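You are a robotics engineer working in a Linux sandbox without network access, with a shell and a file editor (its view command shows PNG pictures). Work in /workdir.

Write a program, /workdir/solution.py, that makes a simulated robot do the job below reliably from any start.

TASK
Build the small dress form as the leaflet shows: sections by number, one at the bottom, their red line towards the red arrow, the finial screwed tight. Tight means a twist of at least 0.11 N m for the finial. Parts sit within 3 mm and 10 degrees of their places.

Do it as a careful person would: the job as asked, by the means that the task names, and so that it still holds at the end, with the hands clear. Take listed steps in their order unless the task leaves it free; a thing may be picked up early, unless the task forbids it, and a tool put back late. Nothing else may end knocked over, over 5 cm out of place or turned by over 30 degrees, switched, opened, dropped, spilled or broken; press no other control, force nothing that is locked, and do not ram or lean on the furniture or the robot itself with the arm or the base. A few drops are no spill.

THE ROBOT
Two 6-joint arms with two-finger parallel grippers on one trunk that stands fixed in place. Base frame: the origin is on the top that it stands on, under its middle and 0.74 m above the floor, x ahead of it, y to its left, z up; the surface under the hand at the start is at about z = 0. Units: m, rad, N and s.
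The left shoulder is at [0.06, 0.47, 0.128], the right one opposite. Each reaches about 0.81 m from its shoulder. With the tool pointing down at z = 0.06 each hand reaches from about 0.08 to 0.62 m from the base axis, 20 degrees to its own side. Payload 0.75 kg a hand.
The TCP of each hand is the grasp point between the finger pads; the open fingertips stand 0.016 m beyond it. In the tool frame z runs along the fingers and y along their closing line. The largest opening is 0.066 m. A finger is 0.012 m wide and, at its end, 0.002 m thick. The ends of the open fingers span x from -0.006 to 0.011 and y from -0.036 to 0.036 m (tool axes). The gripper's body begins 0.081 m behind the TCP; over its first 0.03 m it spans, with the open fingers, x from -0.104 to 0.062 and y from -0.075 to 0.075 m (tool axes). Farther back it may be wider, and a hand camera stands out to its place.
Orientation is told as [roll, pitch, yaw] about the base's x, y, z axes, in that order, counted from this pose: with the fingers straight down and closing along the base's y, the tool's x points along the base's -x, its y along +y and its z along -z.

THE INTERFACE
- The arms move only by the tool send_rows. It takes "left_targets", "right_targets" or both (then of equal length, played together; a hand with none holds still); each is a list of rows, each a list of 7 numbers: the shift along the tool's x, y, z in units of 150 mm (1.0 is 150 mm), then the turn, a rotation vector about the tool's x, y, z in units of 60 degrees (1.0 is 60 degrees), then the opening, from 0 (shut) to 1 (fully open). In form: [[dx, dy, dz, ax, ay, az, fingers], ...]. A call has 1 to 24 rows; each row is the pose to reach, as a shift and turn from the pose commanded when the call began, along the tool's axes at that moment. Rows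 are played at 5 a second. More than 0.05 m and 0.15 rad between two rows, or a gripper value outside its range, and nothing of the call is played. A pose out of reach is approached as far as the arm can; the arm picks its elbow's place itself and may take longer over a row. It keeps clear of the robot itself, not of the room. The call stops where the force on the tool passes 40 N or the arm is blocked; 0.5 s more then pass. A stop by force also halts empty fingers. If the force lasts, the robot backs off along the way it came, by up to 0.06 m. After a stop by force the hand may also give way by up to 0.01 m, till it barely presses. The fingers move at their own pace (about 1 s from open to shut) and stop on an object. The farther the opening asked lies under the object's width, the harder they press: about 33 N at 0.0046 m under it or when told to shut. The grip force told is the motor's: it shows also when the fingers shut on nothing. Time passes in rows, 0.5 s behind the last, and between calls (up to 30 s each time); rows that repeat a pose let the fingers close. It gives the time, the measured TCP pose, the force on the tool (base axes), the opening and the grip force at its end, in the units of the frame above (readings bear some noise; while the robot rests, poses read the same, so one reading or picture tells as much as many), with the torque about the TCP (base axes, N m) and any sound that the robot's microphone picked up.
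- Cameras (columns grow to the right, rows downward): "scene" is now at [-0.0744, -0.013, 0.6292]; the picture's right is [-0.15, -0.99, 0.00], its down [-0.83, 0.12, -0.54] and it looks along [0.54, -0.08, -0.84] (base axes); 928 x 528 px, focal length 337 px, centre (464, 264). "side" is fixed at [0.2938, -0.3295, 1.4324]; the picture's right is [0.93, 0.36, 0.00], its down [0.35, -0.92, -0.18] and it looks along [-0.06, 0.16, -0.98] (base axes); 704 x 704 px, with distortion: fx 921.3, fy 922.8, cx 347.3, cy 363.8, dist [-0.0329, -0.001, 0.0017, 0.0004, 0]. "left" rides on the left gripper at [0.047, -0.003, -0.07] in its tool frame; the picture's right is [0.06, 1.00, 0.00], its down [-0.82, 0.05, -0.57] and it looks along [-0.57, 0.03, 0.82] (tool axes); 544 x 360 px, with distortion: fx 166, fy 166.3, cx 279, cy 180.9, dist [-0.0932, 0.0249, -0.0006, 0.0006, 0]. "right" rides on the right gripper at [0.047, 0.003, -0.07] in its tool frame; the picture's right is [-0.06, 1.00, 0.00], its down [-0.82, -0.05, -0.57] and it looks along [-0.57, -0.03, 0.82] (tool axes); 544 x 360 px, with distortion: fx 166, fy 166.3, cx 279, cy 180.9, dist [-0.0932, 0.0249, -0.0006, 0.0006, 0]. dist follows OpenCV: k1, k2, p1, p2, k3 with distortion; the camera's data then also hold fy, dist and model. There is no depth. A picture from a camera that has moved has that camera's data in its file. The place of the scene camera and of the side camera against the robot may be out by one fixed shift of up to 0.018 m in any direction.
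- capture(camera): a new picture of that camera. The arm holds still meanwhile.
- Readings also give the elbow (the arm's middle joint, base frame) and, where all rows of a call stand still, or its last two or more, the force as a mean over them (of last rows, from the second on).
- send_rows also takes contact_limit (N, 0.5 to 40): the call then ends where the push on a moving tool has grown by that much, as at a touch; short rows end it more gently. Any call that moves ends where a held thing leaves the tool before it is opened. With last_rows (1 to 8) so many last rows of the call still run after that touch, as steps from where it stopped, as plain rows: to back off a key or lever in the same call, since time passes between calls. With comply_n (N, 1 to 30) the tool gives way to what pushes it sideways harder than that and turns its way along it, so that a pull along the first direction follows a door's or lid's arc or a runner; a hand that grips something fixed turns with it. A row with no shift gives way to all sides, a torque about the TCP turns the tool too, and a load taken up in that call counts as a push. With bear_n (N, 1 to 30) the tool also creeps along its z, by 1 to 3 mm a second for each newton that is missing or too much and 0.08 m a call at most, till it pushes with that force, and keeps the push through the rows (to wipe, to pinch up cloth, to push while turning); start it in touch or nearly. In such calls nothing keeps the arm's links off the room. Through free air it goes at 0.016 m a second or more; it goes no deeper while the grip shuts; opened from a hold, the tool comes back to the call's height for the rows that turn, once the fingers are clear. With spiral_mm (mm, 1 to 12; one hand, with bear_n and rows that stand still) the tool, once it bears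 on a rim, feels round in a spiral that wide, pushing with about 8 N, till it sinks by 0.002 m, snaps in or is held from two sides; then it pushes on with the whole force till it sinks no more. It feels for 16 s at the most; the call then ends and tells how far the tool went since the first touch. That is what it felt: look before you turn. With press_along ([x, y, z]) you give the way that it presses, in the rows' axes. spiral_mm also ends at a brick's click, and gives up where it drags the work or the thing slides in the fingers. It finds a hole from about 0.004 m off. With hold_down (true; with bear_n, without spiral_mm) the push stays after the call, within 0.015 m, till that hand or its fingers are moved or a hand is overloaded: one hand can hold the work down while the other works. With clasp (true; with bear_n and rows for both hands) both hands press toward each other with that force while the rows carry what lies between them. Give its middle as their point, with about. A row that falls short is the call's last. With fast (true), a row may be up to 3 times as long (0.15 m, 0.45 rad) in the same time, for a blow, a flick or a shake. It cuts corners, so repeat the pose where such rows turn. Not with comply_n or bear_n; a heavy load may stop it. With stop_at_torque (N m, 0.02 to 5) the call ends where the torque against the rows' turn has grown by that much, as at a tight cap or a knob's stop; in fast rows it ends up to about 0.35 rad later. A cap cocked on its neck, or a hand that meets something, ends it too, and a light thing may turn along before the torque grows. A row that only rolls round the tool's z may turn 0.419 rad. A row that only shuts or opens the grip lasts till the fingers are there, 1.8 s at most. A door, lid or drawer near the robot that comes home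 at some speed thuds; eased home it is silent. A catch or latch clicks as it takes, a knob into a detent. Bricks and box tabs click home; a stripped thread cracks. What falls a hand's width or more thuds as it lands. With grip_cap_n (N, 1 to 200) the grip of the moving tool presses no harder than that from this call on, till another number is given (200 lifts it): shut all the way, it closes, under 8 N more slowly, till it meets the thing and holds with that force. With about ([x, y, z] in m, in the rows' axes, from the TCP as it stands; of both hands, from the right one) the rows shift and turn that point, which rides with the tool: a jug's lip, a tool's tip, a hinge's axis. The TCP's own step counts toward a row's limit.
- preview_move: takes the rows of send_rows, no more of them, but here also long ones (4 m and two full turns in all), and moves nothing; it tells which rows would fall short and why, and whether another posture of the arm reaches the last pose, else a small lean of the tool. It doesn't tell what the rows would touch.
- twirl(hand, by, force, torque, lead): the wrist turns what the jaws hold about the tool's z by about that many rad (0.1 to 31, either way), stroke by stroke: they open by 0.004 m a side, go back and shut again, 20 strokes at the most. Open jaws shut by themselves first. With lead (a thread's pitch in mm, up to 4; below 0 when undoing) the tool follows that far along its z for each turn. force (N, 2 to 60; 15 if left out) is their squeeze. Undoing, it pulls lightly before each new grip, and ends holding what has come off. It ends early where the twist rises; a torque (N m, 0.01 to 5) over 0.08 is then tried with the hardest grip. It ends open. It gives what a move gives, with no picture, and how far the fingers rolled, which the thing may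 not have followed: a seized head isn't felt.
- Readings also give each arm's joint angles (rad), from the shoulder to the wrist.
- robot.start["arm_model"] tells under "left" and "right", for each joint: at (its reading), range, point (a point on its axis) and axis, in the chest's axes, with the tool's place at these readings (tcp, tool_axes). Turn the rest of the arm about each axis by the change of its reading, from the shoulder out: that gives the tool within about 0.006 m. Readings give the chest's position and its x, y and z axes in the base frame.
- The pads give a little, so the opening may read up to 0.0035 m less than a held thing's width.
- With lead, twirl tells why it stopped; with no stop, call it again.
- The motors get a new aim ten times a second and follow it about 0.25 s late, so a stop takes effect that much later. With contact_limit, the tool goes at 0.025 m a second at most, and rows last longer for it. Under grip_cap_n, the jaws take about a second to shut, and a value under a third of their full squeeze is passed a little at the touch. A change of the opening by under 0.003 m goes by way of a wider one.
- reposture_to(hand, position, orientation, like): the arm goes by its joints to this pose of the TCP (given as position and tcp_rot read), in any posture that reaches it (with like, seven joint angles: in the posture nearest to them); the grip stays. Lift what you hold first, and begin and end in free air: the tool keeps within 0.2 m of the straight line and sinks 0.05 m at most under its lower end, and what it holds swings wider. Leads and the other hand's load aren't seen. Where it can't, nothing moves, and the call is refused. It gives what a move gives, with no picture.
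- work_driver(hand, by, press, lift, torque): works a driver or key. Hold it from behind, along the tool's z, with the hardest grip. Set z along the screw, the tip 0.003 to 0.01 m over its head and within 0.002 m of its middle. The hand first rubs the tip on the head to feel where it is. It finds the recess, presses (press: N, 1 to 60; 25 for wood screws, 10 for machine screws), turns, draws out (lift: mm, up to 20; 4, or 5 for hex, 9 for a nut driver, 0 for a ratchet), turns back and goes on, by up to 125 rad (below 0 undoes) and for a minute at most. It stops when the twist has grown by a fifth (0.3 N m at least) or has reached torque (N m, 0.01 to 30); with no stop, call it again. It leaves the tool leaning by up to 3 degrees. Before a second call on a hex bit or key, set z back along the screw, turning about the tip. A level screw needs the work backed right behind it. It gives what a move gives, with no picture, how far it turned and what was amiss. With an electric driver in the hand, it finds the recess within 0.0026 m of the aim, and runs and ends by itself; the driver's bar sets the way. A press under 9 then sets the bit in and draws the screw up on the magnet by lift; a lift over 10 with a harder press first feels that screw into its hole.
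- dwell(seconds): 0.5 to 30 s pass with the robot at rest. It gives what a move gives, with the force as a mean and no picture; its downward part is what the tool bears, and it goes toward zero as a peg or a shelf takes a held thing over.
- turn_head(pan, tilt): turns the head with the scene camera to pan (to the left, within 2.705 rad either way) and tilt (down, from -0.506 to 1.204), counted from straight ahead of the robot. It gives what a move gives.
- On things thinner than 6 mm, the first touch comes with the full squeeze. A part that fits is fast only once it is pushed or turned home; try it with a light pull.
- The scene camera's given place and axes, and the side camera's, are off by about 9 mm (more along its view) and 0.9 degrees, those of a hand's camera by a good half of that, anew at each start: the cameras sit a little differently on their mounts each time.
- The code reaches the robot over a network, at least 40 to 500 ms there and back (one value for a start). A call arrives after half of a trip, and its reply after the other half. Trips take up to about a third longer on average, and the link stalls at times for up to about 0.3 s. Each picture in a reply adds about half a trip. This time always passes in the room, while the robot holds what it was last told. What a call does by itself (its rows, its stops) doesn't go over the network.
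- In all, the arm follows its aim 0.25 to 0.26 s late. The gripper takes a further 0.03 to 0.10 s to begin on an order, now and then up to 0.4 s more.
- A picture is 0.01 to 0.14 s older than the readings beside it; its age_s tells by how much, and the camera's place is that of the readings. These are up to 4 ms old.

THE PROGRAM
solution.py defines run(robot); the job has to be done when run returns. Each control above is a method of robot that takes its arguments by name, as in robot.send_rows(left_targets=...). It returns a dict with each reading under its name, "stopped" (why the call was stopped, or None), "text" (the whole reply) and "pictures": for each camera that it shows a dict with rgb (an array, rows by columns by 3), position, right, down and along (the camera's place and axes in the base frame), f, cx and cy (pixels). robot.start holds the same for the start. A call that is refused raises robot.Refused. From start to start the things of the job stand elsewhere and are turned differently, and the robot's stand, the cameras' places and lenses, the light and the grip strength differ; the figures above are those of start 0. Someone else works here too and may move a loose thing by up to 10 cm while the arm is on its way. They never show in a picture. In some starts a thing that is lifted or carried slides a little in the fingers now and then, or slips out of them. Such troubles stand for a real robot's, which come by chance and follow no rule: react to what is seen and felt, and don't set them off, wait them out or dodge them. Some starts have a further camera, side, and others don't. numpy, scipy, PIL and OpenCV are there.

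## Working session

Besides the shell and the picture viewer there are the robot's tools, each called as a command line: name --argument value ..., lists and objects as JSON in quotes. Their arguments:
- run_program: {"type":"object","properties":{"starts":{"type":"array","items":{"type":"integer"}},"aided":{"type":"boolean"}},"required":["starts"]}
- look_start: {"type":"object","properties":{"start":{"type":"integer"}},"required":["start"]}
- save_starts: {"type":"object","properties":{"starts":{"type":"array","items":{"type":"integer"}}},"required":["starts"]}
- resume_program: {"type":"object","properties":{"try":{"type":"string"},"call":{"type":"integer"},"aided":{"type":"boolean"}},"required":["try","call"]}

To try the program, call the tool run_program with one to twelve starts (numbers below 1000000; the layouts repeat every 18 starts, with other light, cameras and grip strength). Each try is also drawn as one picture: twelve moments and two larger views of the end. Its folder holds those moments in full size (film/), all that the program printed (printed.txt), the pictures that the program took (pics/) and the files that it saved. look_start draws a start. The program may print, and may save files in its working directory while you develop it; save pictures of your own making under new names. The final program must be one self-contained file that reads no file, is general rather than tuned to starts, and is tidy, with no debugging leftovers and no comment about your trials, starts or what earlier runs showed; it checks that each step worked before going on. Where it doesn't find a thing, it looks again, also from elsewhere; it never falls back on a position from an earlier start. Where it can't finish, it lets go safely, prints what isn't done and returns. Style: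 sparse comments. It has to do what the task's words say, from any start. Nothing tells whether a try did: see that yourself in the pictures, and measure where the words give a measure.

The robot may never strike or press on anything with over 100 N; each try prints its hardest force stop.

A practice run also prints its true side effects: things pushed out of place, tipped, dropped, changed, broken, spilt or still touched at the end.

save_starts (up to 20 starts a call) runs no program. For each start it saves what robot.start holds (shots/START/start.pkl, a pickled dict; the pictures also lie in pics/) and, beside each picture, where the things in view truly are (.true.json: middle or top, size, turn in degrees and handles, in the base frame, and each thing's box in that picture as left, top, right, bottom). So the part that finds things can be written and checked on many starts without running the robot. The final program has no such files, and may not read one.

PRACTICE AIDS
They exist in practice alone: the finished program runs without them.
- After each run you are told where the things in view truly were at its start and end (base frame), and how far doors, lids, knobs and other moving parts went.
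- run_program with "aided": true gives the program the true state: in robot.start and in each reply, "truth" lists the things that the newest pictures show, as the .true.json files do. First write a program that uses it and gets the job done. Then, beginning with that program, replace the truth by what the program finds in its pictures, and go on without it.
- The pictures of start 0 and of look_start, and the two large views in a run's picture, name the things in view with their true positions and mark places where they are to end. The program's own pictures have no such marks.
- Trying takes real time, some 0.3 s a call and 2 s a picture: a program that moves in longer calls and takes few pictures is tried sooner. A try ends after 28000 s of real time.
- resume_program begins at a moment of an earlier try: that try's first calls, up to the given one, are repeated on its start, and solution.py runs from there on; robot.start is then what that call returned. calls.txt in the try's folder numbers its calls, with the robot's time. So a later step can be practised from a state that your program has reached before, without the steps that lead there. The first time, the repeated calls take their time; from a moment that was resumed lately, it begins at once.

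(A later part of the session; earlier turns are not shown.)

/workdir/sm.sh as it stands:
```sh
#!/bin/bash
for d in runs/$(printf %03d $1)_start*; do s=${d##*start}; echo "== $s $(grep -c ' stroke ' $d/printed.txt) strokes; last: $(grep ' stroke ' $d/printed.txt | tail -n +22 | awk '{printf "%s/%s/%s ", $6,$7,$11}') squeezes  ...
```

run_program --starts '[126,131,132,133,134,136,137,140,143,144,145,146]' --aided true

```text
start 126: the program ran to its end; ended at 1105 s after 484 calls; force stops 0; side effects: none; picture: runs/037_start126/film.png
truly, at the start (base frame, m): wooden spacer middle [0.147, -0.269, 0.02], turned -94.0 degrees; thigh section middle [0.352, -0.309, 0.02], turned -165.0 degrees; hip section middle [0.188, 0.165, 0.019], turned -109.0 degrees; belly section middle [0.392, -0.155, 0.02], turned -165.0 degrees; waist section middle [0.438, 0.346, 0.02], turned 123.0 degrees; rib section middle [0.227, -0.353, 0.02], turned -130.0 degrees; bust section middle [0.333, 0.217, 0.02], turned 100.0 degrees; shoulder section middle [0.217, -0.165, 0.02], turned 132.0 degrees; neck piece middle [0.46, 0.145, 0.018], turned -14.0 degrees; square pole middle [0.402, 0.16, 0.133], turned -90.0 degrees; finial middle [0.221, -0.479, 0.016], turned 179.0 degrees; form foot middle [0.282, 0.0, 0.026], turned -90.0 degrees; dress form kit board middle [0.332, 0.0, 0.022], turned -90.0 degrees; dress form leaflet middle [0.616, 0.04, 0.133], turned -86.0 degrees
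truly, at the end (base frame, m): wooden spacer middle [0.282, 0.0, 0.063], turned -174.0 degrees; thigh section middle [0.284, 0.0, 0.094], turned -93.0 degrees; hip section middle [0.284, 0.0, 0.116], turned -93.0 degrees; belly section middle [0.282, 0.0, 0.138], turned -95.0 degrees; waist section middle [0.28, 0.0, 0.16], turned -94.0 degrees; rib section middle [0.277, 0.0, 0.181], turned -93.0 degrees; bust section middle [0.278, 0.0, 0.203], turned -94.0 degrees; shoulder section middle [0.281, 0.0, 0.225], turned -94.0 degrees; neck piece middle [0.282, 0.0, 0.245], turned -17.0 degrees; square pole middle [0.282, 0.0, 0.143], turned -92.0 degrees; finial middle [0.282, 0.0, 0.272], turned 11.0 degrees
                                                                                                                                                                                                                                                                                                                                                                                                                                                                                                                                                                                                                                                                                                                                                                                                                                                                                                                                                                                                                                                                                                                                                                                                                                                                                                                                                                                                                                                                                                                                                                                                                                                                                                                                              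                                                                                                                                                                                                                                                                                                                                                                                                                                                                                                                                                                                                                                                                                                                                                                                                                                                    .

start 131: the program ran to its end; ended at 1055 s after 469 calls; force stops 0; side effects: none; picture: runs/037_start131/film.png
truly, at the start (base frame, m): wooden spacer middle [0.051, -0.248, 0.02], turned -120.0 degrees; thigh section middle [0.483, -0.318, 0.018], turned -175.0 degrees; hip section middle [0.283, 0.199, 0.02], turned -153.0 degrees; belly section middle [0.426, -0.191, 0.02], turned 73.0 degrees; waist section middle [0.397, 0.264, 0.02], turned -35.0 degrees; rib section middle [0.319, -0.305, 0.02], turned -130.0 degrees; bust section middle [0.25, 0.342, 0.02], turned 55.0 degrees; shoulder section middle [0.262, -0.155, 0.02], turned -80.0 degrees; neck piece middle [0.446, 0.333, 0.018], turned 32.0 degrees; square pole middle [0.402, 0.16, 0.133], turned -90.0 degrees; finial middle [0.415, -0.415, 0.025], turned 149.0 degrees; form foot middle [0.282, 0.0, 0.026], turned -90.0 degrees; dress form kit board middle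 [0.332, 0.0, 0.022], turned -90.0 degrees; dress form leaflet middle [0.614, 0.038, 0.133], turned -89.0 degrees
truly, at the end (base frame, m): wooden spacer middle [0.282, 0.001, 0.063], turned 132.0 degrees; thigh section middle [0.284, 0.0, 0.094], turned -93.0 degrees; hip section middle [0.283, 0.0, 0.116], turned -94.0 degrees; belly section middle [0.282, 0.0, 0.138], turned -94.0 degrees; waist section middle [0.28, 0.0, 0.16], turned -94.0 degrees; rib section middle [0.277, 0.0, 0.181], turned -93.0 degrees; bust section middle [0.277, 0.0, 0.203], turned -94.0 degrees; shoulder section middle [0.281, 0.0, 0.225], turned -94.0 degrees; neck piece middle [0.281, -0.001, 0.245], turned -103.0 degrees; square pole middle [0.282, 0.0, 0.143], turned -92.0 degrees; finial middle [0.281, 0.0, 0.272], turned -34.0 degrees
                                                                                                                                                                                                                                                                                                                                                                                                                                                                                                                                                                                                                                                                                                                                                                                                                                                                                                                                                                                                                                                                                                                                                                                                                                                                                                                                                                                                                                                                                                                                                                                                                      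                                                                                                                                                                                                                                                                                                                                                                                                                                                                                                                                                                                                                                                                                                                                                                                                                                                                                                                                                                            .

start 132: the program ran to its end; ended at 1286 s after 530 calls; force stops 0; side effects: none; picture: runs/037_start132/film.png
truly, at the start (base frame, m): wooden spacer middle [0.448, -0.203, 0.015], turned 87.0 degrees; thigh section middle [0.322, -0.172, 0.02], turned 65.0 degrees; hip section middle [0.237, 0.193, 0.02], turned 101.0 degrees; belly section middle [0.38, -0.045, 0.02], turned -156.0 degrees; waist section middle [0.338, 0.426, 0.02], turned -5.0 degrees; rib section middle [0.237, -0.312, 0.02], turned 51.0 degrees; bust section middle [0.131, 0.33, 0.018], turned 41.0 degrees; shoulder section middle [0.214, -0.149, 0.02], turned 83.0 degrees; neck piece middle [0.416, 0.382, 0.018], turned 102.0 degrees; square pole middle [0.352, 0.21, 0.133], turned -90.0 degrees; finial middle [0.336, -0.411, 0.013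], turned 176.0 degrees; form foot middle [0.232, 0.05, 0.026], turned -90.0 degrees; dress form kit board middle [0.282, 0.05, 0.022], turned -90.0 degrees; dress form leaflet middle [0.54, 0.12, 0.133], turned -91.0 degrees
truly, at the end (base frame, m): wooden spacer middle [0.231, 0.05, 0.063], turned 94.0 degrees; thigh section middle [0.234, 0.049, 0.094], turned -93.0 degrees; hip section middle [0.233, 0.05, 0.116], turned -94.0 degrees; belly section middle [0.232, 0.05, 0.138], turned -93.0 degrees; waist section middle [0.23, 0.05, 0.16], turned -94.0 degrees; rib section middle [0.227, 0.05, 0.181], turned -92.0 degrees; bust section middle [0.227, 0.05, 0.203], turned -94.0 degrees; shoulder section middle [0.231, 0.05, 0.225], turned -92.0 degrees; neck piece middle [0.232, 0.049, 0.245], turned 83.0 degrees; square pole middle [0.232, 0.05, 0.143], turned -93.0 degrees; finial middle [0.231, 0.05, 0.272], turned -26.0 degrees
                                                                                                                                                                                                                                                                                                                                                                                                                                                                                                                                                                                                                                                                                                                                                                                                                                                                                                                                                                                                                                                                                                                                                                                                                                                                                                                                                                                                                                                                                                 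                                                                                                                                                                                                                                                                                                                                                                                                                                                                                                                                                                                                                                                                                                                                                                                                                                                                                                                                                                                                                                                                                                 .

start 133: the program ran to its end; ended at 1143 s after 520 calls; force stops 0; side effects: none; picture: runs/037_start133/film.png
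truly, at the start (base frame, m): wooden spacer middle [0.098, -0.121, 0.02], turned 4.0 degrees; thigh section middle [0.379, -0.399, 0.02], turned 4.0 degrees; hip section middle [0.245, 0.119, 0.02], turned -174.0 degrees; belly section middle [0.373, -0.188, 0.02], turned 177.0 degrees; waist section middle [0.359, 0.214, 0.02], turned -124.0 degrees; rib section middle [0.168, -0.371, 0.02], turned 12.0 degrees; bust section middle [0.261, 0.26, 0.02], turned 118.0 degrees; shoulder section middle [0.241, -0.263, 0.02], turned -133.0 degrees; neck piece middle [0.319, 0.371, 0.018], turned -28.0 degrees; square pole middle [0.352, 0.11, 0.133], turned -90.0 degrees; finial middle [0.218, -0.576, 0.016], turned -74.0 degrees; dress form leaflet middle [0.542, -0.055, 0.133], turned -89.0 degrees; dress form kit board middle [0.282, -0.05, 0.022], turned -90.0 degrees; form foot middle [0.232, -0.05, 0.026], turned -90.0 degrees
truly, at the end (base frame, m): wooden spacer middle [0.232, -0.05, 0.063], turned -71.0 degrees; thigh section middle [0.234, -0.05, 0.094], turned -94.0 degrees; hip section middle [0.234, -0.05, 0.116], turned -94.0 degrees; belly section middle [0.232, -0.051, 0.138], turned -94.0 degrees; waist section middle [0.23, -0.051, 0.16], turned -95.0 degrees; rib section middle [0.227, -0.05, 0.181], turned -93.0 degrees; bust section middle [0.227, -0.05, 0.203], turned -95.0 degrees; shoulder section middle [0.231, -0.05, 0.225], turned -93.0 degrees; neck piece middle [0.232, -0.051, 0.245], turned -36.0 degrees; square pole middle [0.232, -0.05, 0.143], turned -93.0 degrees; finial middle [0.231, -0.051, 0.272], turned -49.0 degrees
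                                                                                                                                                                                                                                                                                                                                                                                                                                                                                                                                                                                                                                                                                                                                                                                                                                                                                                                                                                                                                                                                                                                                                                                                                                                                                                                                                                                                                                                                                                                                                                                                                                                                                                                                                                                                                                                                                                                                                                                                                                                                                                                                                                                                                                                                                                                                                                                                                                                                                                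                                                                                                  .

start 134: the program ran to its end; ended at 1014 s after 454 calls; force stops 0; side effects: none; picture: runs/037_start134/film.png
truly, at the start (base frame, m): wooden spacer middle [0.201, -0.324, 0.029], turned 134.0 degrees; thigh section middle [0.355, -0.205, 0.02], turned 125.0 degrees; hip section middle [0.214, 0.233, 0.02], turned 115.0 degrees; belly section middle [0.349, -0.107, 0.02], turned 173.0 degrees; waist section middle [0.411, 0.461, 0.02], turned -82.0 degrees; rib section middle [0.257, -0.234, 0.02], turned -105.0 degrees; bust section middle [0.206, 0.386, 0.02], turned -168.0 degrees; shoulder section middle [0.197, -0.064, 0.02], turned -176.0 degrees; neck piece middle [0.352, 0.269, 0.018], turned -51.0 degrees; square pole middle [0.402, 0.21, 0.133], turned -90.0 degrees; finial middle [0.349, -0.311, 0.025], turned 42.0 degrees; form foot middle [0.282, 0.05, 0.026], turned -90.0 degrees; dress form kit board middle [0.332, 0.05, 0.022], turned -90.0 degrees; dress form leaflet middle [0.62, -0.019, 0.133], turned -91.0 degrees
truly, at the end (base frame, m): wooden spacer middle [0.282, 0.051, 0.063], turned 89.0 degrees; thigh section middle [0.284, 0.05, 0.094], turned -91.0 degrees; hip section middle [0.284, 0.05, 0.116], turned -92.0 degrees; belly section middle [0.282, 0.05, 0.138], turned -91.0 degrees; waist section middle [0.28, 0.05, 0.16], turned -92.0 degrees; rib section middle [0.277, 0.051, 0.181], turned -92.0 degrees; bust section middle [0.278, 0.05, 0.203], turned -92.0 degrees; shoulder section middle [0.281, 0.05, 0.225], turned -91.0 degrees; neck piece middle [0.282, 0.05, 0.245], turned -39.0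 degrees; square pole middle [0.282, 0.05, 0.143], turned -90.0 degrees; finial middle [0.282, 0.05, 0.272], turned 11.0 degrees
                                                                                                                                                                                                                                                                                                                                                                                                                                                                                                                                                                                                                                                                                                                                                                                                                                                                                                                                                                                                                                                                                                                                                                                                                                                                                                                                                                                                                                                                                                                                                                                                                                                                                                                                                                                                                                                                                                                                                                                                                                                                                                                                                                                                                                                                                                                                                               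                                                                                                                                                                                                                                   .

start 136: the program ran to its end; ended at 1100 s after 508 calls; force stops 0; side effects: none; picture: runs/037_start136/film.png
truly, at the start (base frame, m): wooden spacer middle [0.389, -0.416, 0.015], turned 4.0 degrees; thigh section middle [0.487, -0.288, 0.017], turned -136.0 degrees; hip section middle [0.234, 0.183, 0.02], turned -166.0 degrees; belly section middle [0.393, -0.163, 0.02], turned 18.0 degrees; waist section middle [0.434, 0.324, 0.02], turned 46.0 degrees; rib section middle [0.267, -0.259, 0.02], turned -7.0 degrees; bust section middle [0.261, 0.346, 0.02], turned -10.0 degrees; shoulder section middle [0.262, -0.105, 0.02], turned -80.0 degrees; neck piece middle [0.223, 0.416, 0.018], turned 166.0 degrees; square pole middle [0.402, 0.21, 0.133], turned -90.0 degrees; finial middle [0.341, -0.326, 0.025], turned -7.0 degrees; form foot middle [0.282, 0.05, 0.026], turned -90.0 degrees; dress form kit board middle [0.332, 0.05, 0.022], turned -90.0 degrees; dress form leaflet middle [0.605, 0.077, 0.133], turned -89.0 degrees
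truly, at the end (base frame, m): wooden spacer middle [0.282, 0.05, 0.063], turned 83.0 degrees; thigh section middle [0.284, 0.05, 0.094], turned -93.0 degrees; hip section middle [0.284, 0.05, 0.116], turned -93.0 degrees; belly section middle [0.282, 0.05, 0.138], turned -92.0 degrees; waist section middle [0.28, 0.05, 0.16], turned -94.0 degrees; rib section middle [0.277, 0.05, 0.181], turned -94.0 degrees; bust section middle [0.277, 0.05, 0.203], turned -92.0 degrees; shoulder section middle [0.281, 0.05, 0.225], turned -94.0 degrees; neck piece middle [0.282, 0.05, 0.245], turned -18.0 degrees; square pole middle [0.282, 0.05, 0.143], turned -93.0 degrees; finial middle [0.282, 0.05, 0.272], turned 139.0 degrees
                                                                                                                                                                                                                                                                                                                                                                                                                                                                                                                                                                                                                                                                                                                                                                                                                                                                                                                                                                                                                                                                                                                                                                                                                                                                                                                                                                                                                                                                                                                                                                                                                                                                                                                                    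                                                                                                                                                                                                                                                                                                                                                                                                                                                                                                                                                                                                                                                                                                                                                                                                                                                              .

start 137: the program ran to its end; ended at 1056 s after 468 calls; force stops 0; side effects: none; picture: runs/037_start137/film.png
truly, at the start (base frame, m): wooden spacer middle [0.548, -0.35, 0.02], turned 58.0 degrees; thigh section middle [0.406, -0.227, 0.02], turned -76.0 degrees; hip section middle [0.161, 0.134, 0.016], turned 127.0 degrees; belly section middle [0.421, -0.083, 0.02], turned 170.0 degrees; waist section middle [0.346, 0.371, 0.02], turned -96.0 degrees; rib section middle [0.196, -0.271, 0.02], turned 4.0 degrees; bust section middle [0.233, 0.349, 0.02], turned 167.0 degrees; shoulder section middle [0.198, -0.124, 0.02], turned 155.0 degrees; neck piece middle [0.464, 0.325, 0.018], turned 115.0 degrees; square pole middle [0.402, 0.16, 0.133], turned -90.0 degrees; finial middle [0.344, -0.37, 0.025], turned -19.0 degrees; form foot middle [0.282, 0.0, 0.026], turned -90.0 degrees; dress form kit board middle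 [0.332, 0.0, 0.022], turned -90.0 degrees; dress form leaflet middle [0.618, 0.029, 0.133], turned -86.0 degrees
truly, at the end (base frame, m): wooden spacer middle [0.282, 0.0, 0.063], turned 25.0 degrees; thigh section middle [0.284, 0.0, 0.094], turned -93.0 degrees; hip section middle [0.284, 0.0, 0.116], turned -93.0 degrees; belly section middle [0.282, 0.0, 0.138], turned -94.0 degrees; waist section middle [0.28, 0.0, 0.16], turned -94.0 degrees; rib section middle [0.277, 0.0, 0.181], turned -93.0 degrees; bust section middle [0.277, 0.0, 0.203], turned -92.0 degrees; shoulder section middle [0.281, 0.0, 0.225], turned -94.0 degrees; neck piece middle [0.281, 0.0, 0.245], turned 95.0 degrees; square pole middle [0.282, 0.0, 0.143], turned -91.0 degrees; finial middle [0.281, 0.0, 0.272], turned 145.0 degrees
                                                                                                                                                                                                                                                                                                                                                                                                                                                                                                                                                                                                                                                                                                                                                                                                                                                                                                                                                                                                                                                                                                                                                                                                                                                                                                                                                                                                                                                                                                                                                                                                                              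                                                                                                                                                                                                                                                                                                                                                                                                                                                                                                                                                                                                                                                                                                                                                                                                                                                                                                                                                                    .

start 140: the program ran to its end; ended at 1069 s after 494 calls; force stops 0; side effects: none; picture: runs/037_start140/film.png
truly, at the start (base frame, m): wooden spacer middle [0.388, -0.337, 0.029], turned -166.0 degrees; thigh section middle [0.318, -0.227, 0.02], turned -97.0 degrees; hip section middle [0.131, 0.225, 0.018], turned 25.0 degrees; belly section middle [0.323, -0.094, 0.02], turned -28.0 degrees; waist section middle [0.375, 0.393, 0.02], turned 83.0 degrees; rib section middle [0.169, -0.31, 0.02], turned -38.0 degrees; bust section middle [0.185, 0.341, 0.02], turned 4.0 degrees; shoulder section middle [0.152, -0.131, 0.02], turned 123.0 degrees; neck piece middle [0.367, 0.469, 0.018], turned -167.0 degrees; square pole middle [0.352, 0.21, 0.133], turned -90.0 degrees; finial middle [0.301, -0.444, 0.016],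 turned -170.0 degrees; dress form kit board middle [0.282, 0.05, 0.022], turned -90.0 degrees; form foot middle [0.232, 0.05, 0.026], turned -90.0 degrees; dress form leaflet middle [0.558, 0.048, 0.133], turned -87.0 degrees
truly, at the end (base frame, m): wooden spacer middle [0.232, 0.051, 0.063], turned 161.0 degrees; thigh section middle [0.234, 0.05, 0.094], turned -92.0 degrees; hip section middle [0.234, 0.05, 0.116], turned -92.0 degrees; belly section middle [0.232, 0.05, 0.138], turned -92.0 degrees; waist section middle [0.23, 0.05, 0.16], turned -92.0 degrees; rib section middle [0.227, 0.05, 0.181], turned -93.0 degrees; bust section middle [0.227, 0.05, 0.203], turned -94.0 degrees; shoulder section middle [0.231, 0.05, 0.225], turned -93.0 degrees; neck piece middle [0.231, 0.05, 0.245], turned 23.0 degrees; square pole middle [0.232, 0.05, 0.143], turned -93.0 degrees; finial middle [0.232, 0.05, 0.272], turned 171.0 degrees
                                                                                                                                                                                                                                                                                                                                                                                                                                                                                                                                                                                                                                                                                                                                                                                                                                                                                                                                                                                                                                                                                                                                                                                                                                                                                                                                                                                                                                                                                                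                                                                                                                                                                                                                                                                                                                                                                                                                                                                                                                                                                                                                                                                                                                                                                                                                                                                                                                                                                                                                                                                                                  .

start 143: the program ran to its end; ended at 1221 s after 500 calls; force stops 0; side effects: none; picture: runs/037_start143/film.png
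truly, at the start (base frame, m): wooden spacer middle [0.17, -0.377, 0.029], turned -90.0 degrees; thigh section middle [0.299, -0.224, 0.02], turned -17.0 degrees; hip section middle [0.24, 0.14, 0.02], turned 148.0 degrees; belly section middle [0.368, -0.089, 0.02], turned 129.0 degrees; waist section middle [0.26, 0.246, 0.02], turned 169.0 degrees; rib section middle [0.155, -0.297, 0.02], turned -51.0 degrees; bust section middle [0.145, 0.273, 0.02], turned -37.0 degrees; shoulder section middle [0.13, -0.147, 0.018], turned -44.0 degrees; neck piece middle [0.115, 0.103, 0.009], turned 179.0 degrees; square pole middle [0.352, 0.16, 0.133], turned -90.0 degrees; finial middle [0.362, -0.347, 0.025], turned 108.0 degrees; dress form kit board middle [0.282, 0.0, 0.022], turned -90.0 degrees; form foot middle [0.232, 0.0, 0.026], turned -90.0 degrees; dress form leaflet middle [0.567, -0.006, 0.133], turned -86.0 degrees
truly, at the end (base frame, m): wooden spacer middle [0.232, 0.0, 0.063], turned 89.0 degrees; thigh section middle [0.233, 0.0, 0.094], turned -93.0 degrees; hip section middle [0.234, 0.0, 0.116], turned -93.0 degrees; belly section middle [0.232, 0.0, 0.138], turned -93.0 degrees; waist section middle [0.23, 0.0, 0.16], turned -93.0 degrees; rib section middle [0.227, 0.0, 0.181], turned -92.0 degrees; bust section middle [0.227, 0.0, 0.203], turned -94.0 degrees; shoulder section middle [0.231, 0.0, 0.225], turned -93.0 degrees; neck piece middle [0.231, 0.0, 0.245], turned 86.0 degrees; square pole middle [0.232, 0.0, 0.143], turned -93.0 degrees; finial middle [0.232, 0.0, 0.272], turned -93.0 degrees
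                                                                                                                                                                                                                                                                                                                                                                                                                                                                                                                                                                                                                                                                                                                                                                                                                                                                                                                                                                                                                                                                                                                                                                                                                                                                                                                                                                                                                                                                                                                                                                                                                                                                                                                                                                                                                                                                                                                                                                                                                                                                                                                                                                                                                                                                                                                                                                                                                                                                                                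                                                                                                  .

start 144: the program ran to its end; ended at 1061 s after 489 calls; force stops 0; side effects: none; picture: runs/037_start144/film.png
truly, at the start (base frame, m): wooden spacer middle [0.147, -0.269, 0.02], turned -94.0 degrees; thigh section middle [0.353, -0.309, 0.02], turned -165.0 degrees; hip section middle [0.188, 0.165, 0.019], turned -109.0 degrees; belly section middle [0.392, -0.155, 0.02], turned -165.0 degrees; waist section middle [0.438, 0.346, 0.02], turned 123.0 degrees; rib section middle [0.228, -0.353, 0.02], turned -130.0 degrees; bust section middle [0.333, 0.217, 0.02], turned 100.0 degrees; shoulder section middle [0.217, -0.165, 0.02], turned 132.0 degrees; neck piece middle [0.46, 0.145, 0.018], turned -14.0 degrees; square pole middle [0.402, 0.16, 0.133], turned -90.0 degrees; finial middle [0.221, -0.479, 0.016], turned 179.0 degrees; form foot middle [0.282, 0.0, 0.026], turned -90.0 degrees; dress form kit board middle [0.332, 0.0, 0.022], turned -90.0 degrees; dress form leaflet middle [0.616, 0.04, 0.133], turned -86.0 degrees
truly, at the end (base frame, m): wooden spacer middle [0.282, 0.001, 0.063], turned -176.0 degrees; thigh section middle [0.284, 0.0, 0.094], turned -94.0 degrees; hip section middle [0.284, 0.0, 0.116], turned -94.0 degrees; belly section middle [0.282, 0.0, 0.138], turned -94.0 degrees; waist section middle [0.28, 0.0, 0.16], turned -94.0 degrees; rib section middle [0.277, 0.0, 0.181], turned -93.0 degrees; bust section middle [0.277, 0.0, 0.203], turned -94.0 degrees; shoulder section middle [0.281, 0.0, 0.225], turned -93.0 degrees; neck piece middle [0.282, 0.0, 0.245], turned -16.0 degrees;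 square pole middle [0.282, 0.0, 0.143], turned -93.0 degrees; finial middle [0.282, 0.0, 0.272], turned 13.0 degrees
                                                                                                                                                                                                                                                                                                                                                                                                                                                                                                                                                                                                                                                                                                                                                                                                                                                                                                                                                                                                                                                                                                                                                                                                                                                                                                                                                                                                                                                                                                                                                                                                                                                                                                                                                                                                                                                                                                                                                                                                                                                                                                                                                                                                                                                                                                                                                                          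                                                                                                                                                                                                                        .

start 145: the program ran to its end; ended at 1125 s after 508 calls; force stops 0; side effects: none; picture: runs/037_start145/film.png
truly, at the start (base frame, m): wooden spacer middle [0.449, -0.227, 0.015], turned 92.0 degrees; thigh section middle [0.297, -0.266, 0.02], turned 78.0 degrees; hip section middle [0.242, 0.19, 0.02], turned -36.0 degrees; belly section middle [0.301, -0.154, 0.02], turned -121.0 degrees; waist section middle [0.322, 0.302, 0.02], turned 179.0 degrees; rib section middle [0.138, -0.234, 0.019], turned -145.0 degrees; bust section middle [0.136, 0.314, 0.019], turned 145.0 degrees; shoulder section middle [0.163, -0.117, 0.02], turned 139.0 degrees; neck piece middle [0.264, 0.357, 0.018], turned -175.0 degrees; square pole middle [0.352, 0.21, 0.133], turned -90.0 degrees; finial middle [0.373, -0.379, 0.025], turned -52.0 degrees; form foot middle [0.232, 0.05, 0.026], turned -90.0 degrees; dress form kit board middle [0.282, 0.05, 0.022], turned -90.0 degrees; dress form leaflet middle [0.565, 0.159, 0.133], turned -92.0 degrees
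truly, at the end (base frame, m): wooden spacer middle [0.232, 0.05, 0.063], turned 138.0 degrees; thigh section middle [0.233, 0.05, 0.094], turned -94.0 degrees; hip section middle [0.234, 0.05, 0.116], turned -94.0 degrees; belly section middle [0.232, 0.05, 0.138], turned -94.0 degrees; waist section middle [0.23, 0.05, 0.16], turned -94.0 degrees; rib section middle [0.227, 0.05, 0.181], turned -94.0 degrees; bust section middle [0.228, 0.05, 0.203], turned -96.0 degrees; shoulder section middle [0.231, 0.05, 0.225], turned -93.0 degrees; neck piece middle [0.232, 0.05, 0.245], turned 62.0 degrees; square pole middle [0.232, 0.05, 0.143], turned -92.0 degrees; finial middle [0.232, 0.05, 0.272], turned 110.0 degrees; dress form leaflet middle [0.565, 0.159, 0.133], turned -92.0 degrees
                                                                                                                                                                                                                                                                                                                                                                                                                                                                                                                                                                                                                                                                                                                                                                                                                                                                                                                                                                                                                                                                                                                                                                                                                                                                                                                                                                                                                                                                                                                                                                                                                                                             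                                                                                                                                                                                                                                                                                                                                                                                                                                                                                                                                                                                                                                                                                                                                                                                                                                                                                                                                     .

start 146: the program ran to its end; ended at 1090 s after 479 calls; force stops 0; side effects: none; picture: runs/037_start146/film.png
truly, at the start (base frame, m): wooden spacer middle [0.455, -0.17, 0.029], turned -73.0 degrees; thigh section middle [0.325, -0.284, 0.02], turned 101.0 degrees; hip section middle [0.292, 0.159, 0.02], turned -56.0 degrees; belly section middle [0.344, -0.133, 0.02], turned -59.0 degrees; waist section middle [0.323, 0.303, 0.02], turned -1.0 degrees; rib section middle [0.225, -0.299, 0.02], turned 14.0 degrees; bust section middle [0.165, 0.272, 0.016], turned -179.0 degrees; shoulder section middle [0.201, -0.133, 0.02], turned 168.0 degrees; neck piece middle [0.258, 0.273, 0.018], turned -90.0 degrees; square pole middle [0.402, 0.16, 0.133], turned -90.0 degrees; finial middle [0.503, -0.323, 0.013], turned 88.0 degrees; form foot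 middle [0.282, 0.0, 0.026], turned -90.0 degrees; dress form kit board middle [0.332, 0.0, 0.022], turned -90.0 degrees; dress form leaflet middle [0.6, 0.028, 0.133], turned -86.0 degrees
truly, at the end (base frame, m): wooden spacer middle [0.281, 0.0, 0.063], turned 92.0 degrees; thigh section middle [0.284, 0.0, 0.094], turned -93.0 degrees; hip section middle [0.283, 0.0, 0.116], turned -94.0 degrees; belly section middle [0.282, 0.0, 0.138], turned -94.0 degrees; waist section middle [0.28, 0.0, 0.16], turned -94.0 degrees; rib section middle [0.277, 0.0, 0.181], turned -92.0 degrees; bust section middle [0.277, 0.0, 0.203], turned -94.0 degrees; shoulder section middle [0.281, 0.0, 0.225], turned -93.0 degrees; neck piece middle [0.281, 0.0, 0.245], turned -62.0 degrees; square pole middle [0.282, 0.0, 0.143], turned -93.0 degrees; finial middle [0.282, 0.0, 0.272], turned -53.0 degrees
                                                                                                                                                                                                                                                                                                                                                                                                                                                                                                                                                                                                                                                                                                                                                                                                                                                                                                                                                                                                                                                                                                                                                                                                                                                                                                                                                                                                                                                                                                                                                 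                                                                                                                                                                                                                                                                                                                                                                                                                                                                                                                                                                                                                                                                                                                                                                                                                                                                                                                                                                                                                                                 .
```

```bash
cd /workdir && ./sm.sh 37 | cut -c1-220 | head -80; python3 near.py 37 | head -60; ls old; wc -l src/*
```

```text
== 126 24 strokes; last: 0/-50/-0.04 1/-49/0.23 2/-34/-0.33  squeezes 2
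      1  256   554s v60 dragged (true [12.0 114.0 20.0] yaw 101 tilt 0) [-4.   5.9  5.2]
      1  346   736s v78 rejected right lean 54
== 131 25 strokes; last: 0/-50/-0.03 0/-49/0.07 1/-49/0.18 2/-19/-0.34  squeezes 2
== 132 24 strokes; last: 0/-50/-0.01 1/-49/0.19 2/-35/-0.37  squeezes 2
      1  264   611s v60 dragged (true [-127.0 266.0 20.0] yaw 33 tilt 0) [-12.1  11.6  19.6]
== 133 25 strokes; last: 0/-50/0.04 1/-49/0.17 1/-50/0.09 2/-16/-0.30  squeezes 2
      1 Trying again: the section 5 has slipped in the fingers.
      1 Trying again: the left arm stopped short (stopped in row 5 (left hand): the held thing left the tool; the commanded pose is now the measured
== 134 24 strokes; last: 0/-50/0.05 1/-48/0.31 2/-17/-0.20  squeezes 2
== 136 25 strokes; last: 0/-50/0.06 0/-49/0.08 1/-49/0.28 2/-28/-0.28  squeezes 2
      1   67   158s v23 route shortfall 0.008975532748410724 0.12736097514558115 0.0038726941963210786
      1   75   173s v24 route shortfall 0.0023959434047131113 0.003166036417516267 0.0269694495056092
      1  295   592s v67 rejected left lean 42
== 137 25 strokes; last: 0/-51/0.00 1/-50/0.17 1/-51/0.10 2/-18/-0.40  squeezes 2
== 140 25 strokes; last: 0/-50/-0.04 0/-50/0.08 1/-36/-0.34 2/-48/0.29  squeezes 2
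== 143 24 strokes; last: 0/-50/0.02 1/-49/0.16 2/-28/-0.29  squeezes 2
      2   54   143s v21 rejected right lean 56
== 144 26 strokes; last: 0/-51/0.03 1/-49/0.22 1/-49/0.07 1/-49/0.06 2/-37/-0.35  squeezes 2
      1  338   677s v74 rejected right lean 54
== 145 25 strokes; last: 0/-50/-0.02 1/-49/0.13 1/-49/0.03 2/-17/-0.39  squeezes 2
== 146 24 strokes; last: 0/-50/-0.05 1/-49/0.15 2/-30/-0.35  squeezes 2
grip err 182 med 0.76 2.96 37:131@97/s1, 2.03 37:145@38/pole, 1.93 37:134@98/s1, 1.87 37:137@60/spacer, 1.84 37:132@362/finial,
grip tilt 182 med 0.00 2.00 37:126@124/s2, 2.00 37:136@98/s1, 2.00 37:145@284/s6, 1.00 37:126@136/s2, 1.00 37:126@162/s3,
grip miss 182 med 1.23 4.00 37:137@60/spacer, 3.02 37:143@307/s7, 2.73 37:143@61/spacer, 2.66 37:133@59/spacer, 2.58 37:126@99/s1,
hand q 135 med 0.45 0.30 37:136@178/s3, 0.30 37:140@95/s1, 0.31 37:131@176/s3, 0.32 37:144@167/s3, 0.32 37:144@99/s1,
hand err 135 med 1.29 3.20 37:146@43/pole, 2.86 37:140@43/pole, 2.47 37:136@257/s6, 2.15 37:131@43/pole, 2.14 37:144@167/s3,
placed q 146 med 0.51 0.41 37:131@151/s2, 0.41 37:131@228/s4, 0.41 37:131@279/s6, 0.41 37:136@294/s7, 0.41 37:144@313/s7,
placed z 122 med 0.60 1.40 37:131@324/neck piece, 1.20 37:131@228/s4, 1.20 37:144@337/neck piece, 1.10 37:126@298/s6, 1.10 37:126@345/neck piece,
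placed yaw 146 med 0.20 4.10 37:136@270/s6, 2.90 37:137@274/s6, 2.50 37:131@151/s2, 2.10 37:131@190/s3, 2.00 37:140@271/s6,
inspect q 179 med 0.62 0.04 37:140@152/s3, 0.05 37:126@248/s6, 0.05 37:143@326/neck piece, 0.06 37:133@118/s2, 0.06 37:137@233/s6,
tip err 109 med 1.14 4.84 37:145@135/s1, 3.22 37:131@101/s1, 3.10 37:137@64/spacer, 2.47 37:144@230/s5, 2.30 37:137@167/s3,
low z 192 med 1.70 5.90 37:136@262/s6, 5.70 37:136@261/s6, 5.60 37:133@201/s4, 5.60 37:145@270/s5, 5.40 37:133@313/s6,
seated z 108 med 0.40 3.10 37:144@177/s3, 2.60 37:143@218/s4, 2.40 37:136@264/s6, 2.20 37:144@108/s1, 1.80 37:132@86/spacer,
down z 49 med 0.10 3.50 37:145@123/s1, 1.90 37:145@288/s6, 1.70 37:146@230/s6, 1.60 37:134@165/s3, 1.10 37:126@128/s2,
probes 132 med 1.00 3.00 37:133/s5, 2.00 37:145/s1, 1.00 37:126/finial, 1.00 37:126/neck piece, 1.00 37:126/pole,
plans 132 med 1.00 4.00 37:126/s6, 3.00 37:132/finial, 3.00 37:133/s2, 3.00 37:133/s5, 3.00 37:133/s6,
shortfall 2 med 2.40 8.98 37:136@67/spacer, 2.40 37:136@75/spacer,
src_013
src_019
src_021
src_022
src_024
src_030
src_031
  236 src/arm.py
  246 src/base.py
  219 src/bench.py
   86 src/dbg.py
  478 src/job.py
  144 src/kit.py
  119 src/plan.py
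  221 src/see.py
    6 src/x0.py
   23 src/x1.py
   68 src/x2.py
   26 src/x3.py
   20 src/x4.py
    6 src/x5.py
   29 src/x6.py
   27 src/x7.py
 1954 total
```

```bash
cd /workdir; cat build.py; cat t15.py
```

```text
import sys,re,os,glob,pickle,base64
# build.py [final] files...   env CP=run,start,call embeds a checkpoint
args=sys.argv[1:]; final=args[0]=='final'
if final: args=args[1:]
txt='\n\n'.join(open(f'src/{a}.py').read().strip('\n')+'\n' for a in args)
if final: txt=''.join(l for l in txt.splitlines(True) if not l.rstrip().endswith('#D'))
elif os.environ.get('CP'):
    r,s,c=os.environ['CP'].split(',')
    cp=pickle.load(open(glob.glob(f'runs/{int(r):03d}_start{s}*/log.pkl')[0],'rb'))['cp'][int(c)]
    txt+='\nimport base64\nCP = pickle.loads(base64.b64decode(%r))\n'%base64.b64encode(pickle.dumps(cp))
else: txt+='\nCP = None\n'
open(os.environ.get('OUT','solution.py'),'w').write(txt)
compile(txt,'s','exec')
import pickle,glob,re,numpy as np
for d in sorted(glob.glob('runs/034_start*')):
    L=pickle.load(open(d+'/log.pkl','rb'))
    cp=[c for c in L['cp'].values() if c['label']=='tighten']
    if not cp: continue
    g=lambda T,n:[t for k,t in T.items() if n in k][0]
    f0=g(cp[0]['truth'],'finial'); p0=g(cp[0]['truth'],'pole')
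    ys=[f0['yaw']-p0['yaw']]; tq=[]
    for l in open(d+'/printed.txt'):
        if ' stroke ' in l:
            y=[float(x) for x in re.findall(r'yaw (-?\d+)',l)]; ys.append(y[0]-y[1]); tq.append(l.split()[10])
    dd=(np.diff(ys)+180)%360-180
    print(d,'z0',f0['centre'][2],'first',dd[:2],'total',-dd.sum()-2160,tq[21:])
```

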